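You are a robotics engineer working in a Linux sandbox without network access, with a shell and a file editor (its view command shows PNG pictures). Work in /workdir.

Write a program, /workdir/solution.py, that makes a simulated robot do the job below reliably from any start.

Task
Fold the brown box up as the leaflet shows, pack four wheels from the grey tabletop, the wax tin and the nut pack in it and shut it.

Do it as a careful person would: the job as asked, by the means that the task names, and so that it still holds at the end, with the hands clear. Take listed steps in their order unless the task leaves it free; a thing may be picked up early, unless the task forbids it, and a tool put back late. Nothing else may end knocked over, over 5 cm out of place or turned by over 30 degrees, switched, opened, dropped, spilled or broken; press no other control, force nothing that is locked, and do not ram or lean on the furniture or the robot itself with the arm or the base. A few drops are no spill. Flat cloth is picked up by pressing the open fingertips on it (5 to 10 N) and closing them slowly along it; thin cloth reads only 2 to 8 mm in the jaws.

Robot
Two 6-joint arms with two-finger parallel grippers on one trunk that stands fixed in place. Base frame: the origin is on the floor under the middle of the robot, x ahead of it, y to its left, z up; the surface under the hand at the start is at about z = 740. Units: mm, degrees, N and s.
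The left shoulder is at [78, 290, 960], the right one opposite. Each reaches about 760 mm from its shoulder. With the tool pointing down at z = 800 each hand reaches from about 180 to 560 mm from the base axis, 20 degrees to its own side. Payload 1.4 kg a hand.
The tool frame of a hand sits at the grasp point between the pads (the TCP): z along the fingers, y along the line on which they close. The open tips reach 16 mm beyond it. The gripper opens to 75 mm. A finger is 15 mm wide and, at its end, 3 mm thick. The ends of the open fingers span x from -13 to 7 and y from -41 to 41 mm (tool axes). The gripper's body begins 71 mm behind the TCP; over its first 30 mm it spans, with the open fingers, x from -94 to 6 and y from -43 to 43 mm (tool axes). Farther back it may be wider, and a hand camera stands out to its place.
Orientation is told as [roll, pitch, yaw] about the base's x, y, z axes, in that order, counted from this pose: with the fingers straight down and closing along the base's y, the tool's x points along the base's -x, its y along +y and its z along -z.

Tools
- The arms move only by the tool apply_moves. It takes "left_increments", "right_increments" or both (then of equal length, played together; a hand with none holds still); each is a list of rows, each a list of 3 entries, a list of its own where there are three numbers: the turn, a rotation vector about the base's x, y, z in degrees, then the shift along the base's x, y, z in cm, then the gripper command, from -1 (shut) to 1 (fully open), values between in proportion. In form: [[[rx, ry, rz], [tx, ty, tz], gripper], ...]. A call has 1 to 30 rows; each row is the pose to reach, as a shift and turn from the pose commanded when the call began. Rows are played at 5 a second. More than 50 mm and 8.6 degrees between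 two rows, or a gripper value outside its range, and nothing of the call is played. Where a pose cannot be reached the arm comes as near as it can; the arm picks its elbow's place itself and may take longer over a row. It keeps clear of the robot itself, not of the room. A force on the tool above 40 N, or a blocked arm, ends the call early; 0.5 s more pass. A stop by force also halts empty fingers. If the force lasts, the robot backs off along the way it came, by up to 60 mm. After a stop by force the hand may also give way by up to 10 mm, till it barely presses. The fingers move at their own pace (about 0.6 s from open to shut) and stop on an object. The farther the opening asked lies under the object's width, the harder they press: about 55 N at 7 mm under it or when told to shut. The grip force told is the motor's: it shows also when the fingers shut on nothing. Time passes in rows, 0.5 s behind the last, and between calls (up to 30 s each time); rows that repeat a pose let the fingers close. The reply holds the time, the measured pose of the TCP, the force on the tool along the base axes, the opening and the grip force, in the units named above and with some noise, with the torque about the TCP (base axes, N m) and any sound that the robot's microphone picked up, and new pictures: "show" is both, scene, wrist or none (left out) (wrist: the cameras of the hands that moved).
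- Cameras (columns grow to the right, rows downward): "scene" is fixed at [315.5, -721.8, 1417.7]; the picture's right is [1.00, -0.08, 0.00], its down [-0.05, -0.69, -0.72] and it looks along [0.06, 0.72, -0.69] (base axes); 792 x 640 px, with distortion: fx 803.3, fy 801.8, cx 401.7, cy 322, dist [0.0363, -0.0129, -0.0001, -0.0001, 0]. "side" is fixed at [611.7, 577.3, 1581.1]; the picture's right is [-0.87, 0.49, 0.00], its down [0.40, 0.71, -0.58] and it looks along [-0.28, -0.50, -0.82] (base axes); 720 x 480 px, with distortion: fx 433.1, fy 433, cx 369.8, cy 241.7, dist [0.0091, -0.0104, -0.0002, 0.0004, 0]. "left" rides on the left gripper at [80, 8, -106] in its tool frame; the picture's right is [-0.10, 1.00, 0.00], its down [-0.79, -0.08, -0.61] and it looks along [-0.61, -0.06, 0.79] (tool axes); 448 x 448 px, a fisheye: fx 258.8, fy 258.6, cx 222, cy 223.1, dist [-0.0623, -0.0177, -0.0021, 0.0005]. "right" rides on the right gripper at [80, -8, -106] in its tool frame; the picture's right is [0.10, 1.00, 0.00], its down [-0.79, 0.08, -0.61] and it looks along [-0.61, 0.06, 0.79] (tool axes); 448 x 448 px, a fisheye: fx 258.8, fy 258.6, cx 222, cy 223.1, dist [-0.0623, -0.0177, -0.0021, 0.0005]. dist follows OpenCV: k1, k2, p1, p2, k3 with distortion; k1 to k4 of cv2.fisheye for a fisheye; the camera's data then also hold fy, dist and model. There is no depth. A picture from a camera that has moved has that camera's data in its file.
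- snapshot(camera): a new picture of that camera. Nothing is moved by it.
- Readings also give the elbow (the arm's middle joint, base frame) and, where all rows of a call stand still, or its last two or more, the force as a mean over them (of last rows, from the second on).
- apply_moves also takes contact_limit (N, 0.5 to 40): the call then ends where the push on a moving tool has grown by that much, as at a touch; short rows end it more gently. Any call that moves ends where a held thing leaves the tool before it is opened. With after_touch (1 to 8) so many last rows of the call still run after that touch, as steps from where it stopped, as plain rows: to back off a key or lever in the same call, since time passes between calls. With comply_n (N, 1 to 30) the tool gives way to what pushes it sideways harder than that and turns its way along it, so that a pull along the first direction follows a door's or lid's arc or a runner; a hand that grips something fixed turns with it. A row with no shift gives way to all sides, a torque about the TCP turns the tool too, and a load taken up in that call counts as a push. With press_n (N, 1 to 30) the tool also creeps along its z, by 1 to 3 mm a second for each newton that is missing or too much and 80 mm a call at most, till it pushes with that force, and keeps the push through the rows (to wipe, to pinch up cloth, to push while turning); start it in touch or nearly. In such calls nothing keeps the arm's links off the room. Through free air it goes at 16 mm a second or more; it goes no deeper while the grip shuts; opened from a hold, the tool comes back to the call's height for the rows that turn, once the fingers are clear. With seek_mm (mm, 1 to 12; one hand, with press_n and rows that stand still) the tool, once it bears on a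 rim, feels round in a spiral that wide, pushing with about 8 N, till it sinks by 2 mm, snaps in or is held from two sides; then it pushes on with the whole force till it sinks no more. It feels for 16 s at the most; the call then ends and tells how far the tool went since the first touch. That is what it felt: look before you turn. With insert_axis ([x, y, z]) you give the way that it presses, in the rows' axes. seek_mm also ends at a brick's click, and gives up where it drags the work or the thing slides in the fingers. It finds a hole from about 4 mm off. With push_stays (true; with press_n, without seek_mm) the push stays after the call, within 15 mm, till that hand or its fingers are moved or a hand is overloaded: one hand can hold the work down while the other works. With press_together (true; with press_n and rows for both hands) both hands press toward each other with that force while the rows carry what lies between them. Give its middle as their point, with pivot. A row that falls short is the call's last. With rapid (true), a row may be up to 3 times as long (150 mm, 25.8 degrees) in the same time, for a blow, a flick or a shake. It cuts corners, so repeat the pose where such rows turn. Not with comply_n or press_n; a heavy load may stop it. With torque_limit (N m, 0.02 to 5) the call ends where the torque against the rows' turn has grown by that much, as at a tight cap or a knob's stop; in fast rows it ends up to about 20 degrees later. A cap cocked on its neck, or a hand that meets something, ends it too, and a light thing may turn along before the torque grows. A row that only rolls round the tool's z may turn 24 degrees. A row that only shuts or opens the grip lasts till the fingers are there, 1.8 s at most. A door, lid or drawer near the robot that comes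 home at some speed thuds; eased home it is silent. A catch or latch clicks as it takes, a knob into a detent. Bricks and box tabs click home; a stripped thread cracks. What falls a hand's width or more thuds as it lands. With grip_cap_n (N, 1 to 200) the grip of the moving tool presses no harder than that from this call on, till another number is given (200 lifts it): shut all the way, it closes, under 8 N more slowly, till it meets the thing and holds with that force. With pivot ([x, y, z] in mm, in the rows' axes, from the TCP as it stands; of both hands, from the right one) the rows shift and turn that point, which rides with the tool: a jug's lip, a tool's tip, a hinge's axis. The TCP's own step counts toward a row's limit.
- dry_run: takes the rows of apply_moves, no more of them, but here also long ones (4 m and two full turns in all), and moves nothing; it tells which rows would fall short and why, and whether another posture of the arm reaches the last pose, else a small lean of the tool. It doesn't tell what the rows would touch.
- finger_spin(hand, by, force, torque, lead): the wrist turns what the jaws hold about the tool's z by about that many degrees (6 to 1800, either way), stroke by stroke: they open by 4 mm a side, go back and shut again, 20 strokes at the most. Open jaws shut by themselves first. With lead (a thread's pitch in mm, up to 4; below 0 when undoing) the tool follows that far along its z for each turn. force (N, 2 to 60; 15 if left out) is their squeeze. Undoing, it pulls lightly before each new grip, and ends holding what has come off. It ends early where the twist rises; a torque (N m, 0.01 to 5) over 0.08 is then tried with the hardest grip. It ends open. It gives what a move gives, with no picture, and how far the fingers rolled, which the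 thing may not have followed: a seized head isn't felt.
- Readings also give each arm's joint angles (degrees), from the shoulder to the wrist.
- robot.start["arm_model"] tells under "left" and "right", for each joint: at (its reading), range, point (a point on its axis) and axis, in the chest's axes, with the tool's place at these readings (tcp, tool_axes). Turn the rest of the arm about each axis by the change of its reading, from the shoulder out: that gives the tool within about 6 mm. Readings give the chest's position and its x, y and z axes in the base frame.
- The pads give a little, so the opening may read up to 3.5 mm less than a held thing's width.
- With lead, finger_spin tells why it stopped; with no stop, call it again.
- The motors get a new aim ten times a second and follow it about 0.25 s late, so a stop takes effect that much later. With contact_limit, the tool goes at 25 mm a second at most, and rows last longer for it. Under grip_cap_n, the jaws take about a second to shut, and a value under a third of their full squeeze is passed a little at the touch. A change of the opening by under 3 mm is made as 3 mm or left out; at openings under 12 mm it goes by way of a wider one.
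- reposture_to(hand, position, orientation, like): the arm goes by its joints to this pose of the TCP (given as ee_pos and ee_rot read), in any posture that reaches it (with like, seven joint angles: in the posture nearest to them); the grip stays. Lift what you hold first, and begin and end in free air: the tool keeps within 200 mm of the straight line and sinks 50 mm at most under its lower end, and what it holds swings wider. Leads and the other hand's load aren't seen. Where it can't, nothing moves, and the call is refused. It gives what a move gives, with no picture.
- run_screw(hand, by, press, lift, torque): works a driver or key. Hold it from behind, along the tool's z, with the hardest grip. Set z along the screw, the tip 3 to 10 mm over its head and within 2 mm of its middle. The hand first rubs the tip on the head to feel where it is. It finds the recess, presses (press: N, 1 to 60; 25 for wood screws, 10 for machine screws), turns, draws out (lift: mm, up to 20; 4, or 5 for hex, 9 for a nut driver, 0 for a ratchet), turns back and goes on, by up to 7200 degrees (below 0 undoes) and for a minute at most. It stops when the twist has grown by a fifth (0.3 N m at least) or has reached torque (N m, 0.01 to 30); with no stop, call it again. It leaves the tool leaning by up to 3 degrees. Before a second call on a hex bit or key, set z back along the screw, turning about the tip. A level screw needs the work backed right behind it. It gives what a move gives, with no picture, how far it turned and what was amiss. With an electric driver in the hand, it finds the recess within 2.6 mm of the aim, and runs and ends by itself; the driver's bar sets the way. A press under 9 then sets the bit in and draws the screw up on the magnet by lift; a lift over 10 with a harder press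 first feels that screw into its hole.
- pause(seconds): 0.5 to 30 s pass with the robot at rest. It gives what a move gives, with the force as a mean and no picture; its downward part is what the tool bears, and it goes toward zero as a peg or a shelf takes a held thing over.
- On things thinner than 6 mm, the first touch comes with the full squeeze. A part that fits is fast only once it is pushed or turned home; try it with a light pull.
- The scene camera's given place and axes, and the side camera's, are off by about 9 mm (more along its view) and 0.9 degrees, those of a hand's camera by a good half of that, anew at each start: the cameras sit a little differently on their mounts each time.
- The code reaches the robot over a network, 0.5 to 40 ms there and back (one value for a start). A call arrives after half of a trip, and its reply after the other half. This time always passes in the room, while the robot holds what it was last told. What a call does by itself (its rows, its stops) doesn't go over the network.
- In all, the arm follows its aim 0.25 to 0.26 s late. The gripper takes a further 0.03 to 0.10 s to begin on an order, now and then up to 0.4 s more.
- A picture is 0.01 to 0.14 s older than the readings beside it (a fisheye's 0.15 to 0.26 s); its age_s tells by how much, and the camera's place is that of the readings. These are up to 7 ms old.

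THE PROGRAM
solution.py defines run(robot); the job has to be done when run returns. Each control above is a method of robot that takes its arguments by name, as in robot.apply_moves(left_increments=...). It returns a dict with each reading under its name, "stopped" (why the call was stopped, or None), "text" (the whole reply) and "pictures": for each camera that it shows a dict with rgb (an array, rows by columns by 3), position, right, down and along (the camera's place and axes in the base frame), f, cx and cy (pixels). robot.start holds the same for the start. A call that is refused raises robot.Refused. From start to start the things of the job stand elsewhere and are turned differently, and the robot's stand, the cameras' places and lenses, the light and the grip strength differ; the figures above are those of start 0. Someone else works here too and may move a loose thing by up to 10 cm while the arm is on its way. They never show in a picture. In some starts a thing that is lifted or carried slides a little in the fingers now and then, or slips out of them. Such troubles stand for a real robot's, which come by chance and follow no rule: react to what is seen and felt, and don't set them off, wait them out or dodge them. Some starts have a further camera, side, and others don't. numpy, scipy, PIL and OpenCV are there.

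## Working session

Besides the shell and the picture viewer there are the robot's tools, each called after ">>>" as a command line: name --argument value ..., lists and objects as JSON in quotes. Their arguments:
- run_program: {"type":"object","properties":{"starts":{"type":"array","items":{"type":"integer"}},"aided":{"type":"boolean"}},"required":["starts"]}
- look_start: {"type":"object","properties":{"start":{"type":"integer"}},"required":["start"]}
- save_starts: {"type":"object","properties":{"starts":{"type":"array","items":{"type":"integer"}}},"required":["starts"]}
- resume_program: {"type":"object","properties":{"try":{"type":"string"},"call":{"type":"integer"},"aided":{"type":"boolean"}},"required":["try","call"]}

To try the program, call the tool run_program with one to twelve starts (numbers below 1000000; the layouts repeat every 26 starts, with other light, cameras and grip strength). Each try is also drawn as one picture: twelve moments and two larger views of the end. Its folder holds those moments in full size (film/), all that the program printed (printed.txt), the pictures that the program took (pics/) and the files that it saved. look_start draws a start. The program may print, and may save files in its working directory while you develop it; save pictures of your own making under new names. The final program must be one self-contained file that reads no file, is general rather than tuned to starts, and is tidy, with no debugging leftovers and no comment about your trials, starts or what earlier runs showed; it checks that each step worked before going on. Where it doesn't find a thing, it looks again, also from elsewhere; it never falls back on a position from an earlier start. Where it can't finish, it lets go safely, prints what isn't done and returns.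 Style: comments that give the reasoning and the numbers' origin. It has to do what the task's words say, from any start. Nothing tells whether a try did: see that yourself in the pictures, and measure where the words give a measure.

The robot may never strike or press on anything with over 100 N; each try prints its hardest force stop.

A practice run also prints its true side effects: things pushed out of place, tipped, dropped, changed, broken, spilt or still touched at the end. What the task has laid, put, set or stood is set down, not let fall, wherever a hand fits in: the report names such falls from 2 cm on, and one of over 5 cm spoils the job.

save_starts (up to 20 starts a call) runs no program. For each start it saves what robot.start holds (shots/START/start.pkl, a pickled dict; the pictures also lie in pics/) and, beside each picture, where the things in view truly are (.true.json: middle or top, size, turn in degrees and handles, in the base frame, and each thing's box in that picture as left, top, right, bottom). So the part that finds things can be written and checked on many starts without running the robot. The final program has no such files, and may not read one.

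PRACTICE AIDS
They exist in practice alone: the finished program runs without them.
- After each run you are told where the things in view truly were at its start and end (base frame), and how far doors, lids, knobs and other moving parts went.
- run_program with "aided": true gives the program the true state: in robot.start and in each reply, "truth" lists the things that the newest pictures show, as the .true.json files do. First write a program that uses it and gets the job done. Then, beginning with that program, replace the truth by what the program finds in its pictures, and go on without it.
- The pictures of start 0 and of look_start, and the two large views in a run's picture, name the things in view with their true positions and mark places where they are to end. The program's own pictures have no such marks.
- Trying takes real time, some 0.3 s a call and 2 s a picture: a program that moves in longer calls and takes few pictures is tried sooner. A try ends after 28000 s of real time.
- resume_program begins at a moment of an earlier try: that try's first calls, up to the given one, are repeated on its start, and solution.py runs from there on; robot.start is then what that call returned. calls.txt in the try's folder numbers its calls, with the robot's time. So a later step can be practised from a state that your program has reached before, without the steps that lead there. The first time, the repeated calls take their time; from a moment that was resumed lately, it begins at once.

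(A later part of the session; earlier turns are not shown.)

```bash
cd /workdir && cat src/a_geom.py src/b_see.py
```

```text
import cv2
import numpy as np
from scipy.ndimage import map_coordinates

A = np.array
X, Y, Z = np.eye(3)
TABLE = 740.0                               # height of the tabletop, from the robot's description
SIGN = {"left": 1, "right": -1}             # the side of the base's y on which each arm stands
OTHER = {"left": "right", "right": "left"}
DOWN = np.diag([-1.0, 1.0, -1.0])           # tool axes at roll = pitch = yaw = 0


class Unfinished(Exception):
    """A step could not be done; the text says which."""


# ---------------------------------------------------------------- geometry (mm, degrees)

def turn(vector):
    return cv2.Rodrigues(np.radians(A(vector, float)))[0]


def turn_vector(matrix):
    return np.degrees(cv2.Rodrigues(np.ascontiguousarray(matrix))[0].ravel())


def unit(vectors):
    vectors = A(vectors, float)
    return vectors / (np.linalg.norm(vectors, axis=-1, keepdims=True) + 1e-12)


def sin(angle):
    return np.sin(np.radians(angle))


def cos(angle):
    return np.cos(np.radians(angle))


def rows_dot(a, b):
    return (a * b).sum(-1)


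# ---------------------------------------------------------------- the arm
# Link sizes and ranges are those of robot.start["arm_model"], without its joint that never moves.

JOINT_RANGE = A([[-148, 173], [-88, 118], [2, 175], [-88, 88], [2, 178], [-118, 118]], float)
JOINT_STIFFNESS = A([80, 80, 80, 10, 10, 10], float)        # N m / rad, measured by leaning on the table
JOINT_LAG = A([0.17, 0.70, 0.42, 0.28, 0.35, 0.33])         # degrees by which friction stops a joint short
WRIST_TO_TCP = A([44.0, 0.0, 166.3])


def forward(hand, q):
    """TCP, tool axes, and a point and the axis of each joint."""
    s = SIGN[hand]
    points = A([[60, 0, 960], [80, 0, 960], [80, 0, 1224], [325, 0, 1284], [325, 0, 1210], [325, 0, 1210]]) + 300 * s * Y
    axes = A([-s * Z, Y, Y, Y, s * X, s * Z])
    tcp = points[5] + DOWN @ WRIST_TO_TCP
    rot, shift = np.eye(3), np.zeros(3)
    for i, angle in enumerate(q - A([0, 0, 90, 90, 90, 0])):
        points[i], axes[i] = rot @ points[i] + shift, rot @ axes[i]
        step = turn(axes[i] * angle)
        rot, shift = step @ rot, step @ (shift - points[i]) + points[i]
    return rot @ tcp + shift, rot @ DOWN, points, axes


def inverse(hand, tcp, rot):
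    """Joint angles (elbow up) for a tool pose, or None beyond the arm's length."""
    s = SIGN[hand]
    wrist = tcp - rot @ WRIST_TO_TCP - [60, 300 * s, 960]
    heading = np.arctan2(wrist[1], wrist[0])
    outward = A([np.cos(heading), np.sin(heading), 0])
    across = np.cross(Z, outward)
    along = rot[:, 2]
    pitch = np.arctan2(-along[2], along @ outward)
    link = np.cos(pitch) * outward - np.sin(pitch) * Z
    r, h = (wrist - 74 * link) @ outward - 20, (wrist - 74 * link)[2]
    upper, fore, span = 264.0, np.hypot(245, 60), np.hypot(r, h)
    if not 30 < span < upper + fore:
        return None
    rise = np.arctan2(h, r) + np.arccos((upper ** 2 + span ** 2 - fore ** 2) / (2 * upper * span))
    slope = np.arctan2(h - upper * np.sin(rise), r - upper * np.cos(rise)) - np.arctan2(60, 245)
    unrolled = np.cross(across, link)
    roll = np.arctan2(np.cross(unrolled, rot[:, 0]) @ along, unrolled @ rot[:, 0])
    sideways = np.arcsin(np.clip(along @ across, -1, 1))
    return np.degrees([-s * heading, np.pi / 2 - rise, rise - slope, pitch + slope, np.pi / 2 + s * sideways, -s * roll])


def joint_margin(hand, tcp, rot):
    q = inverse(hand, tcp, rot)
    return -99.0 if q is None else min((q - JOINT_RANGE[:, 0]).min(), (JOINT_RANGE[:, 1] - q).min())


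def read_pose(reply, hand):
    roll, pitch, yaw = reply[hand + "_ee_rot"]
    return A(reply[hand + "_ee_pos"], float), turn(yaw * Z) @ turn(pitch * Y) @ turn(roll * X) @ DOWN


def read_joints(reply, hand):
    return np.delete(A(reply[hand + "_joint angles"], float), 2)


# ---------------------------------------------------------------- the blank
# Box frame: origin under the middle of the floor panel, x toward the lid, y to the left, z up.
# The outlines were measured on pictures of the flat blank. Creases lie at half the card's thickness.

CARD = 3.0
HALF_X, HALF_Y, WALL = 81.5, 111.5, 50.0    # floor creases, and the height of a wall above its crease


class Panel:
    def __init__(self, parent, pivot, axis, outline):
        self.parent, self.pivot, self.axis = parent, A([*pivot, CARD / 2]), A(axis, float)
        corners = A(outline, float)
        if cv2.contourArea(corners.astype(np.float32), oriented=True) < 0:
            corners = corners[::-1]
        edges = unit(np.roll(corners, -1, 0) - corners)
        self.corners = corners
        self.normals = np.stack([edges[:, 1], -edges[:, 0]], 1)
        self.limits = rows_dot(self.normals, corners)


def make_panels():
    def mirrored(half):
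        return half + [(x, -y) for x, y in half[::-1]]

    panels = {
        "floor": Panel(None, (0, 0), Z, mirrored([(-81.5, 111.5), (81.5, 111.5)])),
        "front wall": Panel("floor", (-81.5, 0), Y, mirrored([(-131.5, 111.5), (-81.5, 111.5)])),
        "wall top": Panel("front wall", (-131.5, 0), Y, mirrored([(-138, 108.7), (-131.5, 109)])),
        "inner wall": Panel("wall top", (-138, 0), Y, mirrored([(-185.8, 105), (-138, 108.7)])),
        "back wall": Panel("floor", (81.5, 0), -Y, mirrored([(81.5, 111.5), (131.3, 111.5)])),
        "lid": Panel("back wall", (131.3, 0), -Y, mirrored([(131.3, 108.3), (285, 108.3)])),
        "lid flap": Panel("lid", (285, 0), -Y, mirrored([(285, 103.2), (325.3, 91)])),
    }
    for side, s in SIGN.items():
        wall = side + " side"
        for name, parent, pivot, axis, outline in (
            (wall, "floor", (0, 111.5), s * X, [(-78.5, 111.5), (-78.5, 161), (78.5, 161), (78.5, 111.5)]),
            (side + " front ear", wall, (-78.5, 0), Y, [(-78.5, 114.3), (-139, 114.3), (-139, 149), (-119, 159), (-78.5, 159)]),
            (side + " back ear", wall, (78.5, 0), -Y, [(78.5, 114.3), (134.2, 114.3), (134.2, 149), (114.2, 159), (78.5, 159)]),
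            (side + " lid wing", "lid", (0, 107), s * X,
             [(137.5, 108.3), (144, 122.5), (153, 132), (181, 148.3), (262, 148.3), (277.5, 108.3)]),
        ):
            panels[name] = Panel(parent, A(pivot) * [1, s], axis, A(outline) * [1, s])
    return panels


PANELS = make_panels()
NAMES = list(PANELS)
CREASES = NAMES[1:]                         # each panel but the floor hangs on one crease, named after it


def panel_frames(angles, rot=np.eye(3), origin=np.zeros(3)):
    """For each panel the rotation and shift that take its place in the flat blank to its folded place."""
    frames = {"floor": (rot, origin)}
    for name in CREASES:
        panel = PANELS[name]
        rot, shift = frames[panel.parent]
        fold = turn(panel.axis * angles.get(name, 0.0))
        frames[name] = (rot @ fold, rot @ (panel.pivot - fold @ panel.pivot) + shift)
    return frames


def moved_by():
    """[panel, crease]: whether folding that crease moves that panel."""
    table = np.zeros((len(NAMES), len(CREASES)), bool)
    for i, name in enumerate(NAMES):
        while name != "floor":
            table[i, CREASES.index(name)] = True
            name = PANELS[name].parent
    return table


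def outline_samples(spacing=6):
    """Rows of panel number, x, y and outward normal along all outlines, clear of the corners."""
    samples = []
    for i, panel in enumerate(PANELS.values()):
        for a, b, normal in zip(panel.corners, np.roll(panel.corners, -1, 0), panel.normals):
            length = np.linalg.norm(b - a) - 4
            count = int(round(length / spacing))
            samples += [[i, *(a + unit(b - a) * (2 + length * (k + 0.5) / count)), *normal] for k in range(count)]
    return A(samples)


MOVED_BY = moved_by()
OUTLINE = outline_samples()


def first_hit(frames, eye, points):
    """The panel that the ray from the eye through each point meets first (-1: none), and where (1: at the point)."""
    nearest, which = np.full(len(points), np.inf), np.full(len(points), -1)
    for i, (name, panel) in enumerate(PANELS.items()):
        rot, shift = frames[name]
        start, rays = (eye - shift) @ rot, (points - eye) @ rot
        for face in (0, CARD):
            reach = (face - start[2]) / np.where(np.abs(rays[:, 2]) < 1e-9, 1e-9, rays[:, 2])
            spot = start[:2] + rays[:, :2] * reach[:, None]
            hit = (reach > 0) & (reach < nearest) & (spot @ panel.normals.T <= panel.limits + 0.3).all(1)
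            nearest[hit], which[hit] = reach[hit], i
    return which, nearest


# ---------------------------------------------------------------- pictures

FINGERTIP = A([6.7, 1.4, 15.7])     # a finger's corner on the camera's side, in tool axes; y from its pad
CARD_WARMTH = 0.46                  # log(red / blue) of the card, more than the grey table's in every light


def project(picture, points):
    """Pixels of points given in the camera's axes."""
    k, (x, y, z) = picture["dist"], np.moveaxis(points, -1, 0)
    if picture["model"] == "fisheye":
        r = np.hypot(x, y) + 1e-9
        angle = np.arctan2(r, z)
        t = np.minimum(angle ** 2, 2.0)
        scale = angle * (1 + t * (k[0] + t * (k[1] + t * (k[2] + t * k[3])))) / r
    else:
        z = np.maximum(z, 1)
        t = np.minimum((x ** 2 + y ** 2) / z ** 2, 2.0)
        scale = (1 + t * (k[0] + t * (k[1] + t * k[4]))) / z
    return np.stack([picture["f"] * x * scale + picture["cx"], picture["fy"] * y * scale + picture["cy"]], -1)


def given_pose(picture):
    u, _, v = np.linalg.svd(A([picture["right"], picture["down"], picture["along"]], float).T)
    return A(picture["position"], float), u @ v


def sample(image, pixels):
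    return map_coordinates(image, [pixels[..., 1], pixels[..., 0]], order=1, mode="nearest")


def hand_spheres(opening):
    """The hand as balls (x, y, z, radius in tool axes): fingers, body, camera boom, wrist."""
    balls = []
    for s in (1, -1):
        for z, back, thick in ((11, -9, 3.5), (2, -13, 4), (-8, -24, 5), (-20, -36, 7.5), (-34, -54, 10), (-52, -72, 13)):
            for x in np.linspace(7 - thick, back, 2 + int(-back / thick / 1.5)):
                balls.append([x, s * (opening / 2 + thick - 2), z, thick + 1])
    balls += [[x, y, -80, 20] for x in (-12, -44, -76) for y in (-32, 0, 32)]
    balls += [[-44, 0, z, 38] for z in (-110, -140, -170)]
    balls += [[x, 0, -118, 10] for x in (5, 25, 45, 65)] + [[88, 0, -114, 20]]
    return A(balls, float)


def arm_spheres(hand, q, opening):
    """The hand, the wrist motors and the two long links as balls in the base frame."""
    tcp, rot, points, axes = forward(hand, q)
    balls = hand_spheres(opening)
    balls[:, :3] = balls[:, :3] @ rot.T + tcp
    links = [[*(points[5] + axes[4] * SIGN[hand] * reach), 38] for reach in (30, 60)]
    for a, b, radius in ((1, 2, 50), (2, 3, 50), (3, 5, 45)):
        links += [[*p, radius] for p in np.linspace(points[a], points[b], 3 if a == 3 else 8)]
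    return np.vstack([balls, links])


def behind_balls(eye, points, balls, margin):
    """Which points the balls hide from the eye."""
    rays, offsets = unit(points - eye), balls[:, :3] - eye
    along = rays @ offsets.T
    near = rows_dot(offsets, offsets) - along ** 2 < (balls[:, 3] + margin) ** 2
    return (near & (along > 0) & (along < np.linalg.norm(points - eye, axis=1)[:, None])).any(1)


class View:
    """One picture, with the readings taken beside it and its colours balanced on the grey table."""

    def __init__(self, name, reply):
        self.name, self.picture = name, reply["pictures"][name]
        self.joints = {hand: read_joints(reply, hand) for hand in SIGN}
        self.opening = {hand: reply[hand + "_opening"] for hand in SIGN}
        self.eye, self.axes = given_pose(self.picture)
        self.rgb = cv2.GaussianBlur(self.picture["rgb"].astype(np.float32), (0, 0), 0.7)
        if name in SIGN:
            tcp, rot = read_pose(reply, name)
            exact = inverse(name, tcp, rot)         # finer than the joint readings' tenth of a degree
            if exact is not None and np.abs(exact - self.joints[name]).max() < 1:
                self.joints[name] = exact
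            self.mount = (self.eye - tcp) @ rot, rot.T @ self.axes

    def pixels(self, points):
        return project(self.picture, (points - self.eye) @ self.axes)

    def inside(self, points):
        """Which points fall well inside the picture (a fisheye's image circle ends at about 235 px)."""
        pixels, (height, width) = self.pixels(points), self.rgb.shape[:2]
        ok = (pixels > 4).all(-1) & (pixels < [width - 5, height - 5]).all(-1) & ((points - self.eye) @ self.axes[:, 2] > 5)
        if self.name in SIGN:
            ok &= np.linalg.norm(pixels - [self.picture["cx"], self.picture["cy"]], axis=-1) < 228
        return ok

    def colours(self, points):
        pixels = self.pixels(points)
        return np.stack([sample(self.rgb[..., i], pixels) for i in range(3)], -1)

    def table_colour(self):
        """The commonest nearly grey colour in front of the robot, or None if the table hardly shows."""
        grid = np.stack(np.meshgrid(np.arange(200, 640, 8), np.arange(-440, 300, 8), [TABLE]), -1).reshape(-1, 3)
        colours = self.colours(grid[self.inside(grid)]) + 1
        warmth, green = np.log(colours[:, 0] / colours[:, 2]), np.log(colours[:, 1] / colours[:, 2])
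        grey = (warmth > -0.25) & (warmth < 0.33) & (np.abs(green - warmth / 2) < 0.12) & (colours.mean(1) > 75)
        return np.median(colours[grey], 0) if grey.sum() > 150 else None

    def balance(self, table):
        self.rgb = self.rgb / table.astype(np.float32)      # the lit table is now (1, 1, 1)
        self.light = self.rgb.mean(2)
        self.warmth = np.log((self.rgb[..., 0] + 0.03) / (self.rgb[..., 2] + 0.03))
        self.brown = self.rgb[..., 0] - self.rgb[..., 2]


# ---------------------------------------------------------------- what is believed about the box and the robot

def state_layout():
    """Where each unknown sits in the state, and its standard deviation at the start."""
    spreads = {"box": [200, 200, 1.0, 0.1, 0.1, 40], "creases": [0.2] * len(CREASES),
               "scene": [6, 6, 9, 0.7, 0.7, 0.7], "side": [6, 6, 9, 0.7, 0.7, 0.7]}
    for hand in SIGN:
        spreads[hand + " offset"] = [0.8, 1.0, 1.0, 2.5, 2.5, 3.5]          # constant errors of the joint readings
        spreads[hand + " flex"] = [0.12, 0.18, 0.18, 0.3, 0.3, 0.3]         # their share that changes with posture
        spreads[hand] = [3.5, 3.5, 3.5, 0.5, 0.5, 0.5]                      # the camera on its mount
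    ends = np.cumsum([len(spread) for spread in spreads.values()])
    slices = {name: slice(end - len(spread), end) for (name, spread), end in zip(spreads.items(), ends)}
    return slices, np.concatenate(list(spreads.values()))


AT, FIRST_SPREAD = state_layout()


class Belief:
    """A Kalman filter over the box's pose, its crease angles, and the errors of arms and cameras.

    The hands are up to 6 degrees from where they are read, which is far too much for 3 mm card.
    Fitting the blank's outline in the hands' pictures measures those errors along with the box.
    """

    def __init__(self):
        self.x = np.zeros(len(FIRST_SPREAD))
        self.cov = np.diag(FIRST_SPREAD ** 2)
        self.table_colours, self.last_joints = {}, {}

    # ----- reading the state

    def box(self):
        x, y, z, roll, pitch, yaw = self.x[AT["box"]]
        return turn([roll, pitch, 0]) @ turn(yaw * Z), A([x, y, TABLE + z])

    def angles(self):
        return dict(zip(CREASES, self.x[AT["creases"]]))

    def frames(self):
        return panel_frames(self.angles(), *self.box())

    def joint_error(self, hand):
        return self.x[AT[hand + " offset"]] + self.x[AT[hand + " flex"]]

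    def place_camera(self, view):
        """Set the view's eye and axes to where its camera is believed to be."""
        error = self.x[AT[view.name]]
        if view.name in SIGN:
            tcp, rot, _, _ = forward(view.name, view.joints[view.name] + self.joint_error(view.name))
            eye, axes = tcp + rot @ view.mount[0], rot @ view.mount[1]
        else:
            eye, axes = given_pose(view.picture)
        view.eye, view.axes = eye + axes @ error[:3], axes @ turn(error[3:])

    def view(self, name, reply):
        view = View(name, reply)
        self.place_camera(view)
        table = view.table_colour()
        if table is not None:
            self.table_colours[name] = table
        view.balance(self.table_colours.get(name, np.full(3, 120.0)))
        return view

    def hidden(self, view, points):
        """Which points the arms hide."""
        hidden = np.zeros(len(points), bool)
        for hand in SIGN:
            balls = arm_spheres(hand, view.joints[hand] + self.joint_error(hand), view.opening[hand])
            if hand == view.name:
                hidden |= behind_balls(view.eye, points, balls[np.linalg.norm(balls[:, :3] - view.eye, axis=1) > 75], 3)
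            else:
                hidden |= behind_balls(view.eye, points, balls, 10)
        return hidden

    # ----- changing the state

    def assume(self, index, value, spread):
        """Forget what was known about one unknown."""
        self.x[index] = value
        self.cov[index, :] = self.cov[:, index] = 0
        self.cov[index, index] = spread ** 2

    def assume_crease(self, name, angle, spread):
        self.assume(AT["creases"].start + CREASES.index(name), angle, spread)

    def box_may_have_moved(self, distance, angle):
        for index, spread in ((0, distance), (1, distance), (5, angle)):
            self.cov[index, index] += spread ** 2

    def arm_has_moved(self, hand, joints):
        """The flex is forgotten over about 40 degrees of joint travel."""
        kept = np.exp(-np.linalg.norm(joints - self.last_joints.get(hand, joints)) / 40) * 0.97
        self.last_joints[hand] = joints
        part = AT[hand + " flex"]
        self.x[part] *= kept
        self.cov[part, :] *= kept
        self.cov[:, part] *= kept
        self.cov[part, part] += np.diag(FIRST_SPREAD[part] ** 2 * (1 - kept ** 2))

    def correct(self, slopes, misses, spread):
        """The plain Kalman step for measurements that miss their prediction by so much."""
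        gain = self.cov @ slopes.T @ np.linalg.inv(slopes @ self.cov @ slopes.T + spread ** 2 * np.eye(len(misses)))
        self.x += gain @ misses
        self.cov -= gain @ slopes @ self.cov

    # ----- measuring

    def camera_slopes(self, view, points, directions, with_arm=True):
        """How far each point's pixel moves along its direction with each error of the camera and its arm.

        Also returns how far it moves with the point itself."""
        pixels = view.pixels(points)
        pull = np.stack([rows_dot(view.pixels(points + 0.1 * axis) - pixels, directions) / 0.1 for axis in np.eye(3)], 1)
        slopes = np.zeros((len(points), len(self.x)))
        slopes[:, AT[view.name]] = -np.c_[pull @ view.axes, np.radians(np.cross(points - view.eye, pull) @ view.axes)]
        if view.name in SIGN and with_arm:
            _, _, pivots, axes = forward(view.name, view.joints[view.name] + self.joint_error(view.name))
            swing = -np.radians(rows_dot(np.cross(points[:, None] - pivots, pull[:, None]), axes))
            slopes[:, AT[view.name + " offset"]] = slopes[:, AT[view.name + " flex"]] = swing
        return slopes, pull

    def measure_fingertips(self, view):
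        """Find the two dark fingertips against a bright ground: they fix the camera on its mount."""
        hand, step = view.name, 0.25
        tcp, rot, _, _ = forward(hand, view.joints[hand] + self.joint_error(hand))
        across, along = np.meshgrid(np.arange(-12, 12, step), np.arange(14, -18, -step))
        tips, found = [], []
        for s in (1, -1):
            tip = (FINGERTIP + Y * view.opening[hand] / 2) * [1, s, 1]
            patch = (tip + across[..., None] * Y + along[..., None] * Z) @ rot.T + tcp
            light = sample(view.light, view.pixels(patch))
            ground, finger = np.median(light[:40]), np.percentile(light[-20:], 15)
            _, labels, boxes, _ = cv2.connectedComponentsWithStats((light < (ground + finger) / 2).astype(np.uint8))
            dark = labels == 1 + np.argmax(np.bincount(labels[-1], minlength=len(boxes) + 1)[1:])
            widths = dark.sum(1) * step
            top = np.argmax(widths >= 1.5)
            # A fingertip is about 5 mm wide 4 mm behind its end; anything else has dark ground behind it.
            if ground < 1.8 * finger or not 4 < top < len(widths) - 20 or not 2.5 < widths[top + 16] < 8:
                return False
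            tips.append(rot @ tip + tcp)
            found.append(view.pixels(patch[top:top + 6][dark[top:top + 6]].mean(0) + 0.7 * rot[:, 2]))
        points = np.repeat(tips, 2, 0)
        slopes, _ = self.camera_slopes(view, points, np.tile(np.eye(2), (2, 1)), with_arm=False)
        self.correct(slopes, (A(found) - view.pixels(A(tips))).ravel(), 0.7)
        self.place_camera(view)
        return True

    def outline(self, view, frames):
        """Samples of the box's outline against the table: panel numbers, points, normals in the picture."""
        panel = OUTLINE[:, 0].astype(int)
        rots, shifts = (A([frames[name][i] for name in NAMES])[panel] for i in (0, 1))
        upper = rows_dot(view.eye - shifts, rots[:, :, 2]) > CARD / 2       # the cut edge is dark: take the face's rim
        points = rows_dot(rots, np.c_[OUTLINE[:, 1:3], upper * CARD][:, None]) + shifts
        normals = rows_dot(rots[:, :, :2], OUTLINE[:, None, 3:5])
        tangents = np.cross(rots[:, :, 2], normals)
        outward = unit(np.cross(tangents, points - view.eye))
        facing = rows_dot(outward, normals)
        outward *= np.sign(facing)[:, None]
        keep = (np.abs(facing) > 0.15) & view.inside(points)
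        keep &= first_hit(frames, view.eye, points - 1.5 * outward)[0] == panel
        keep &= first_hit(frames, view.eye, points + 4.5 * outward)[0] < 0
        keep[keep] = ~self.hidden(view, points[keep])
        panel, points, tangents, outward = panel[keep], points[keep], tangents[keep], outward[keep]
        pixels = view.pixels(points)
        along, away = unit(view.pixels(points + tangents) - pixels), view.pixels(points + outward) - pixels
        return panel, points, unit(away - along * rows_dot(away, along)[:, None])

    def box_slopes(self, view, frames, panel, points, directions):
        slopes, pull = self.camera_slopes(view, points, directions)
        slopes[:, AT["box"]] = np.c_[pull, np.radians(np.cross(points - frames["floor"][1], pull))]
        pivots = A([frames[name][0] @ PANELS[name].pivot + frames[name][1] for name in CREASES])
        axes = A([frames[name][0] @ PANELS[name].axis for name in CREASES])
        swing = np.radians(rows_dot(np.cross(points[:, None] - pivots, pull[:, None]), axes))
        slopes[:, AT["creases"]] = swing * MOVED_BY[panel]
        return slopes

    @staticmethod
    def find_edges(view, pixels, normals, reach):
        """Along each normal, the place within reach where brown card gives way to grey table."""
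        steps = np.arange(-reach.max() - 4, reach.max() + 4.1, 0.5)
        track = pixels[:, None] + normals[:, None] * steps[:, None]
        brown, warmth, light = (sample(image, track) for image in (view.brown, view.warmth, view.light))
        drop = brown[:, 6:-10] - brown[:, 10:-6]
        beyond_is_table = (warmth[:, 16:] < CARD_WARMTH / 2) & (light[:, 16:] > 0.45)
        plausible = beyond_is_table & (warmth[:, 2:-14] > CARD_WARMTH / 2) & (np.abs(steps[8:-8]) <= reach[:, None])
        best = np.argmax(drop * plausible * (1 - 0.4 * np.abs(steps[8:-8]) / reach[:, None]), 1).clip(1, drop.shape[1] - 2)
        each = np.arange(len(pixels))
        before, peak, after = (drop[each, best + k] for k in (-1, 0, 1))
        between = np.clip((after - before) / (2 * np.maximum(2 * peak - before - after, 1e-6)), -1, 1)
        return steps[8:-8][best] + 0.5 * between, plausible[each, best] & (peak > 0.05)

    def fit(self, views):
        """Fit the outline to these views, coarse to fine. Returns the share of it that was found in each."""
        prior, prior_weight, cov = self.x.copy(), np.linalg.inv(self.cov), self.cov
        for blur in (12, 8, 5, 3, 2, 1.2, 1, 1):
            frames, weight, pull, shares = self.frames(), prior_weight.copy(), prior_weight @ (prior - self.x), []
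            for view in views:
                self.place_camera(view)
                panel, points, normals = self.outline(view, frames)
                if len(points) < 8:
                    shares.append(0.0)
                    continue
                slopes = self.box_slopes(view, frames, panel, points, normals)
                spread = np.sqrt(rows_dot(slopes @ cov, slopes))
                misses, found = self.find_edges(view, view.pixels(points), normals, np.clip(3 * spread + blur, 2.5, 36))
                # Neighbouring samples err alike, so each counts as if it were good to 1.5 px only.
                trust = found / (1.5 * blur) ** 2 / (1 + misses ** 2 / (blur ** 2 + spread ** 2))
                weight += slopes.T @ (slopes * trust[:, None])
                pull += slopes.T @ (misses * trust)
                shares.append(np.mean(found & (np.abs(misses) < 1.5)))
            cov = np.linalg.inv(weight)
            self.x = self.x + cov @ pull
        self.cov = (cov + cov.T) / 2
        for view in views:
            self.place_camera(view)
        return shares


MAP_STEP = 4.0      # mm a pixel in the map of the table on which the blank is first sought


def find_blank(belief, views):
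    """Slide and turn the flat blank's shape over a map of brown and grey. Returns x, y, yaw and the match (0 to 1)."""
    grid = np.stack(np.meshgrid(np.arange(-160, 1000, MAP_STEP), np.arange(-720, 640, MAP_STEP), [TABLE], indexing="ij"), -1)[:, :, 0]
    points, votes, seen = grid.reshape(-1, 3), 0.0, 0.0
    for view in views:
        visible = view.inside(points) & (points[:, 0] > 150) & (points[:, 0] < 820)
        visible[visible] = ~belief.hidden(view, points[visible])
        pixels = view.pixels(points)
        visible &= sample(view.light, pixels) > 0.5
        trust = 0.3 if view.name in SIGN else 1.0       # a hand's camera may be 30 mm off until it is measured
        votes = votes + trust * visible * np.clip(sample(view.warmth, pixels) / CARD_WARMTH * 4 - 2, -1, 1)
        seen = seen + trust * visible
    brown = (votes / np.maximum(seen, 0.3)).reshape(grid.shape[:2]).astype(np.float32)
    best, half = (-np.inf,), 96
    for yaw in np.arange(-60, 61, 2.0):
        shape = np.zeros((2 * half + 1, 2 * half + 1), np.uint8)
        for panel in PANELS.values():
            corners = panel.corners @ turn(yaw * Z)[:2, :2].T / MAP_STEP + half
            cv2.fillConvexPoly(shape, np.round(corners[:, ::-1]).astype(np.int32), 1)
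        band = np.ones((17, 17), np.uint8)
        rim = 2.0 * shape - cv2.dilate(shape, band) - 0.7 * cv2.erode(shape, band)
        match = cv2.matchTemplate(brown, rim.astype(np.float32), cv2.TM_CCORR) / np.abs(rim).sum()
        i, j = np.unravel_index(match.argmax(), match.shape)
        best = max(best, (match[i, j], *grid[i + half, j + half, :2], yaw))
    return (*best[1:], best[0])
```

```bash
cd /workdir && cat src/c_move.py
```

```text
# ---------------------------------------------------------------- moving the hands

class Aim:
    """Where a hand is truly to be: a point of the tool at a place, pushing with a force (N) there."""

    def __init__(self, place, rot, opening, point=(0, 0, 0), push=(0, 0, 0)):
        self.place, self.rot, self.opening = A(place, float), rot, opening
        self.point, self.push = A(point, float), A(push, float)

    @property
    def tcp(self):
        return self.place - self.rot @ self.point

    def but(self, shift=(0, 0, 0), **changes):
        fields = dict(place=self.place + shift, rot=self.rot, opening=self.opening, point=self.point, push=self.push)
        return Aim(**{**fields, **changes})

    def turned(self, vector, centre):
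        swing = turn(vector)
        return self.but(place=centre + swing @ (self.place - centre), rot=swing @ self.rot)

    def toward(self, goal, share):
        start = self.tcp + self.rot @ goal.point
        return Aim(start + share * (goal.place - start), turn(share * turn_vector(goal.rot @ self.rot.T)) @ self.rot,
                   self.opening + share * (goal.opening - self.opening), goal.point, self.push + share * (goal.push - self.push))


class Arm:
    """Turns true aims into commands: undoes the reading error, and leads by friction and by the push wanted."""

    def __init__(self, hand, belief, reply):
        self.hand, self.belief = hand, belief
        self.restart(reply, reply[hand + "_opening"])

    def restart(self, reply, opening):
        """At the start and after a stop the robot's command is where the arm stands."""
        self.command = read_pose(reply, self.hand)
        self.joints, self.lead = read_joints(reply, self.hand), np.zeros(6)
        self.aim = Aim(*self.true_pose(reply), opening)

    def true_pose(self, reply):
        joints = inverse(self.hand, *read_pose(reply, self.hand))
        joints = read_joints(reply, self.hand) if joints is None else joints
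        return forward(self.hand, joints + self.belief.joint_error(self.hand))[:2]

    def joints_for(self, aim):
        if joint_margin(self.hand, aim.tcp, aim.rot) < -3:
            raise Unfinished(f"the {self.hand} hand does not reach {aim.tcp.round()}")
        return inverse(self.hand, aim.tcp, aim.rot) - self.belief.joint_error(self.hand)

    def force_for(self, miss):
        """The push that it takes to move the aim's point so much farther against the joints' give."""
        _, _, pivots, axes = forward(self.hand, self.joints)
        levers = np.cross(axes, self.aim.place - pivots)
        return np.linalg.solve(levers.T @ (levers / JOINT_STIFFNESS[:, None]) / 1000, miss)

    def command_for(self, aim):
        joints = self.joints_for(aim)
        self.lead = np.clip(self.lead + 4 * (joints - self.joints), -JOINT_LAG, JOINT_LAG)
        self.joints, self.aim = joints, aim
        _, _, pivots, axes = forward(self.hand, joints + self.belief.joint_error(self.hand))
        torques = rows_dot(np.cross(aim.place - pivots, aim.push), axes) / 1000
        wanted = joints + self.lead + np.degrees(torques / JOINT_STIFFNESS)
        return forward(self.hand, np.clip(wanted, JOINT_RANGE[:, 0], JOINT_RANGE[:, 1]))[:2]


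class Hands:
    def __init__(self, robot, belief):
        self.robot, self.belief, self.reply, self.trouble = robot, belief, robot.start, None
        self.arms = {hand: Arm(hand, belief, self.reply) for hand in SIGN}

    def aim(self, hand):
        return self.arms[hand].aim

    def place(self, hand, point=(0, 0, 0)):
        """Where that point of the tool truly is now."""
        tcp, rot = self.arms[hand].true_pose(self.reply)
        return tcp + rot @ A(point, float)

    def move(self, paths, speed=60, rest=0, show="none", **options):
        """Take each hand through its aims, in step, at up to speed mm/s. Returns whether nothing stopped them."""
        rows = {hand: [] for hand in paths}
        longest = max(len(path) for path in paths.values())
        for k in range(longest):
            legs = {hand: (self.aim(hand), path[min(k, len(path) - 1)]) for hand, path in paths.items()}
            count = int(np.ceil(max(self.rows_needed(*leg, speed) for leg in legs.values())))
            for i in range(1, count + 1):
                for hand, (start, goal) in legs.items():
                    aim = start.toward(goal, i / count)
                    rows[hand].append((*self.arms[hand].command_for(aim), aim.opening))
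        for hand in rows:
            rows[hand] += rows[hand][-1:] * rest
        return self.play(rows, show, options)

    @staticmethod
    def rows_needed(start, goal, speed):
        return max(1, np.linalg.norm(goal.tcp - start.tcp) / (speed / 5), np.linalg.norm(goal.push - start.push) / 5,
                   np.linalg.norm(turn_vector(goal.rot @ start.rot.T)) / min(7, speed / 10), abs(goal.opening - start.opening) / 25)

    def play(self, rows, show, options):
        """Send the rows, split so that no step passes 50 mm or 8.6 degrees and no call has over 30."""
        fine, last = {hand: [] for hand in rows}, {hand: self.arms[hand].command for hand in rows}
        for k in range(len(next(iter(rows.values())))):
            steps = {hand: (rows[hand][k][0] - last[hand][0], turn_vector(rows[hand][k][1] @ last[hand][1].T)) for hand in rows}
            parts = 1 + int(max(max(np.linalg.norm(shift) / 45, np.linalg.norm(swing) / 8) for shift, swing in steps.values()))
            for hand, (shift, swing) in steps.items():
                fine[hand] += [(last[hand][0] + shift * i / parts, turn(swing * i / parts) @ last[hand][1], rows[hand][k][2])
                               for i in range(1, parts + 1)]
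                last[hand] = rows[hand][k]
        total = len(next(iter(fine.values())))
        for first in range(0, total, 30):
            call = {}
            for hand in fine:
                tcp, rot = self.arms[hand].command
                call[hand + "_increments"] = [[turn_vector(r @ rot.T).tolist(), ((p - tcp) / 10).tolist(), float(np.clip(w / 37.5 - 1, -1, 1))]
                                              for p, r, w in fine[hand][first:first + 30]]
                self.arms[hand].command = fine[hand][first:first + 30][-1][:2]
            self.reply = self.robot.apply_moves(**call, show=show if first + 30 >= total else "none", **options)
            short = [line for line in self.reply["text"].splitlines() if "out of reach" in line]
            self.trouble = self.reply["stopped"] or "; ".join(short)
            if self.trouble:
                for hand, arm in self.arms.items():
                    arm.restart(self.reply, fine[hand][first][2] if hand in fine else arm.aim.opening)
                return False
        return True

    def look(self, names):
        """New views from these cameras, taken at rest."""
        views = []
        for name in names:
            if name not in self.reply["pictures"]:
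                self.reply = {**self.reply, "pictures": {**self.reply["pictures"], **self.robot.snapshot(camera=name)["pictures"]}}
            if name in SIGN:
                self.belief.arm_has_moved(name, read_joints(self.reply, name))
            views.append(self.belief.view(name, self.reply))
        return views


def tool_axes(yaw=0.0, lean=(0, 0)):
    """Fingers down and turned by yaw, then the wrist leant by so many degrees toward +x and +y."""
    return turn([-lean[1], lean[0], 0]) @ turn(yaw * Z) @ DOWN
```

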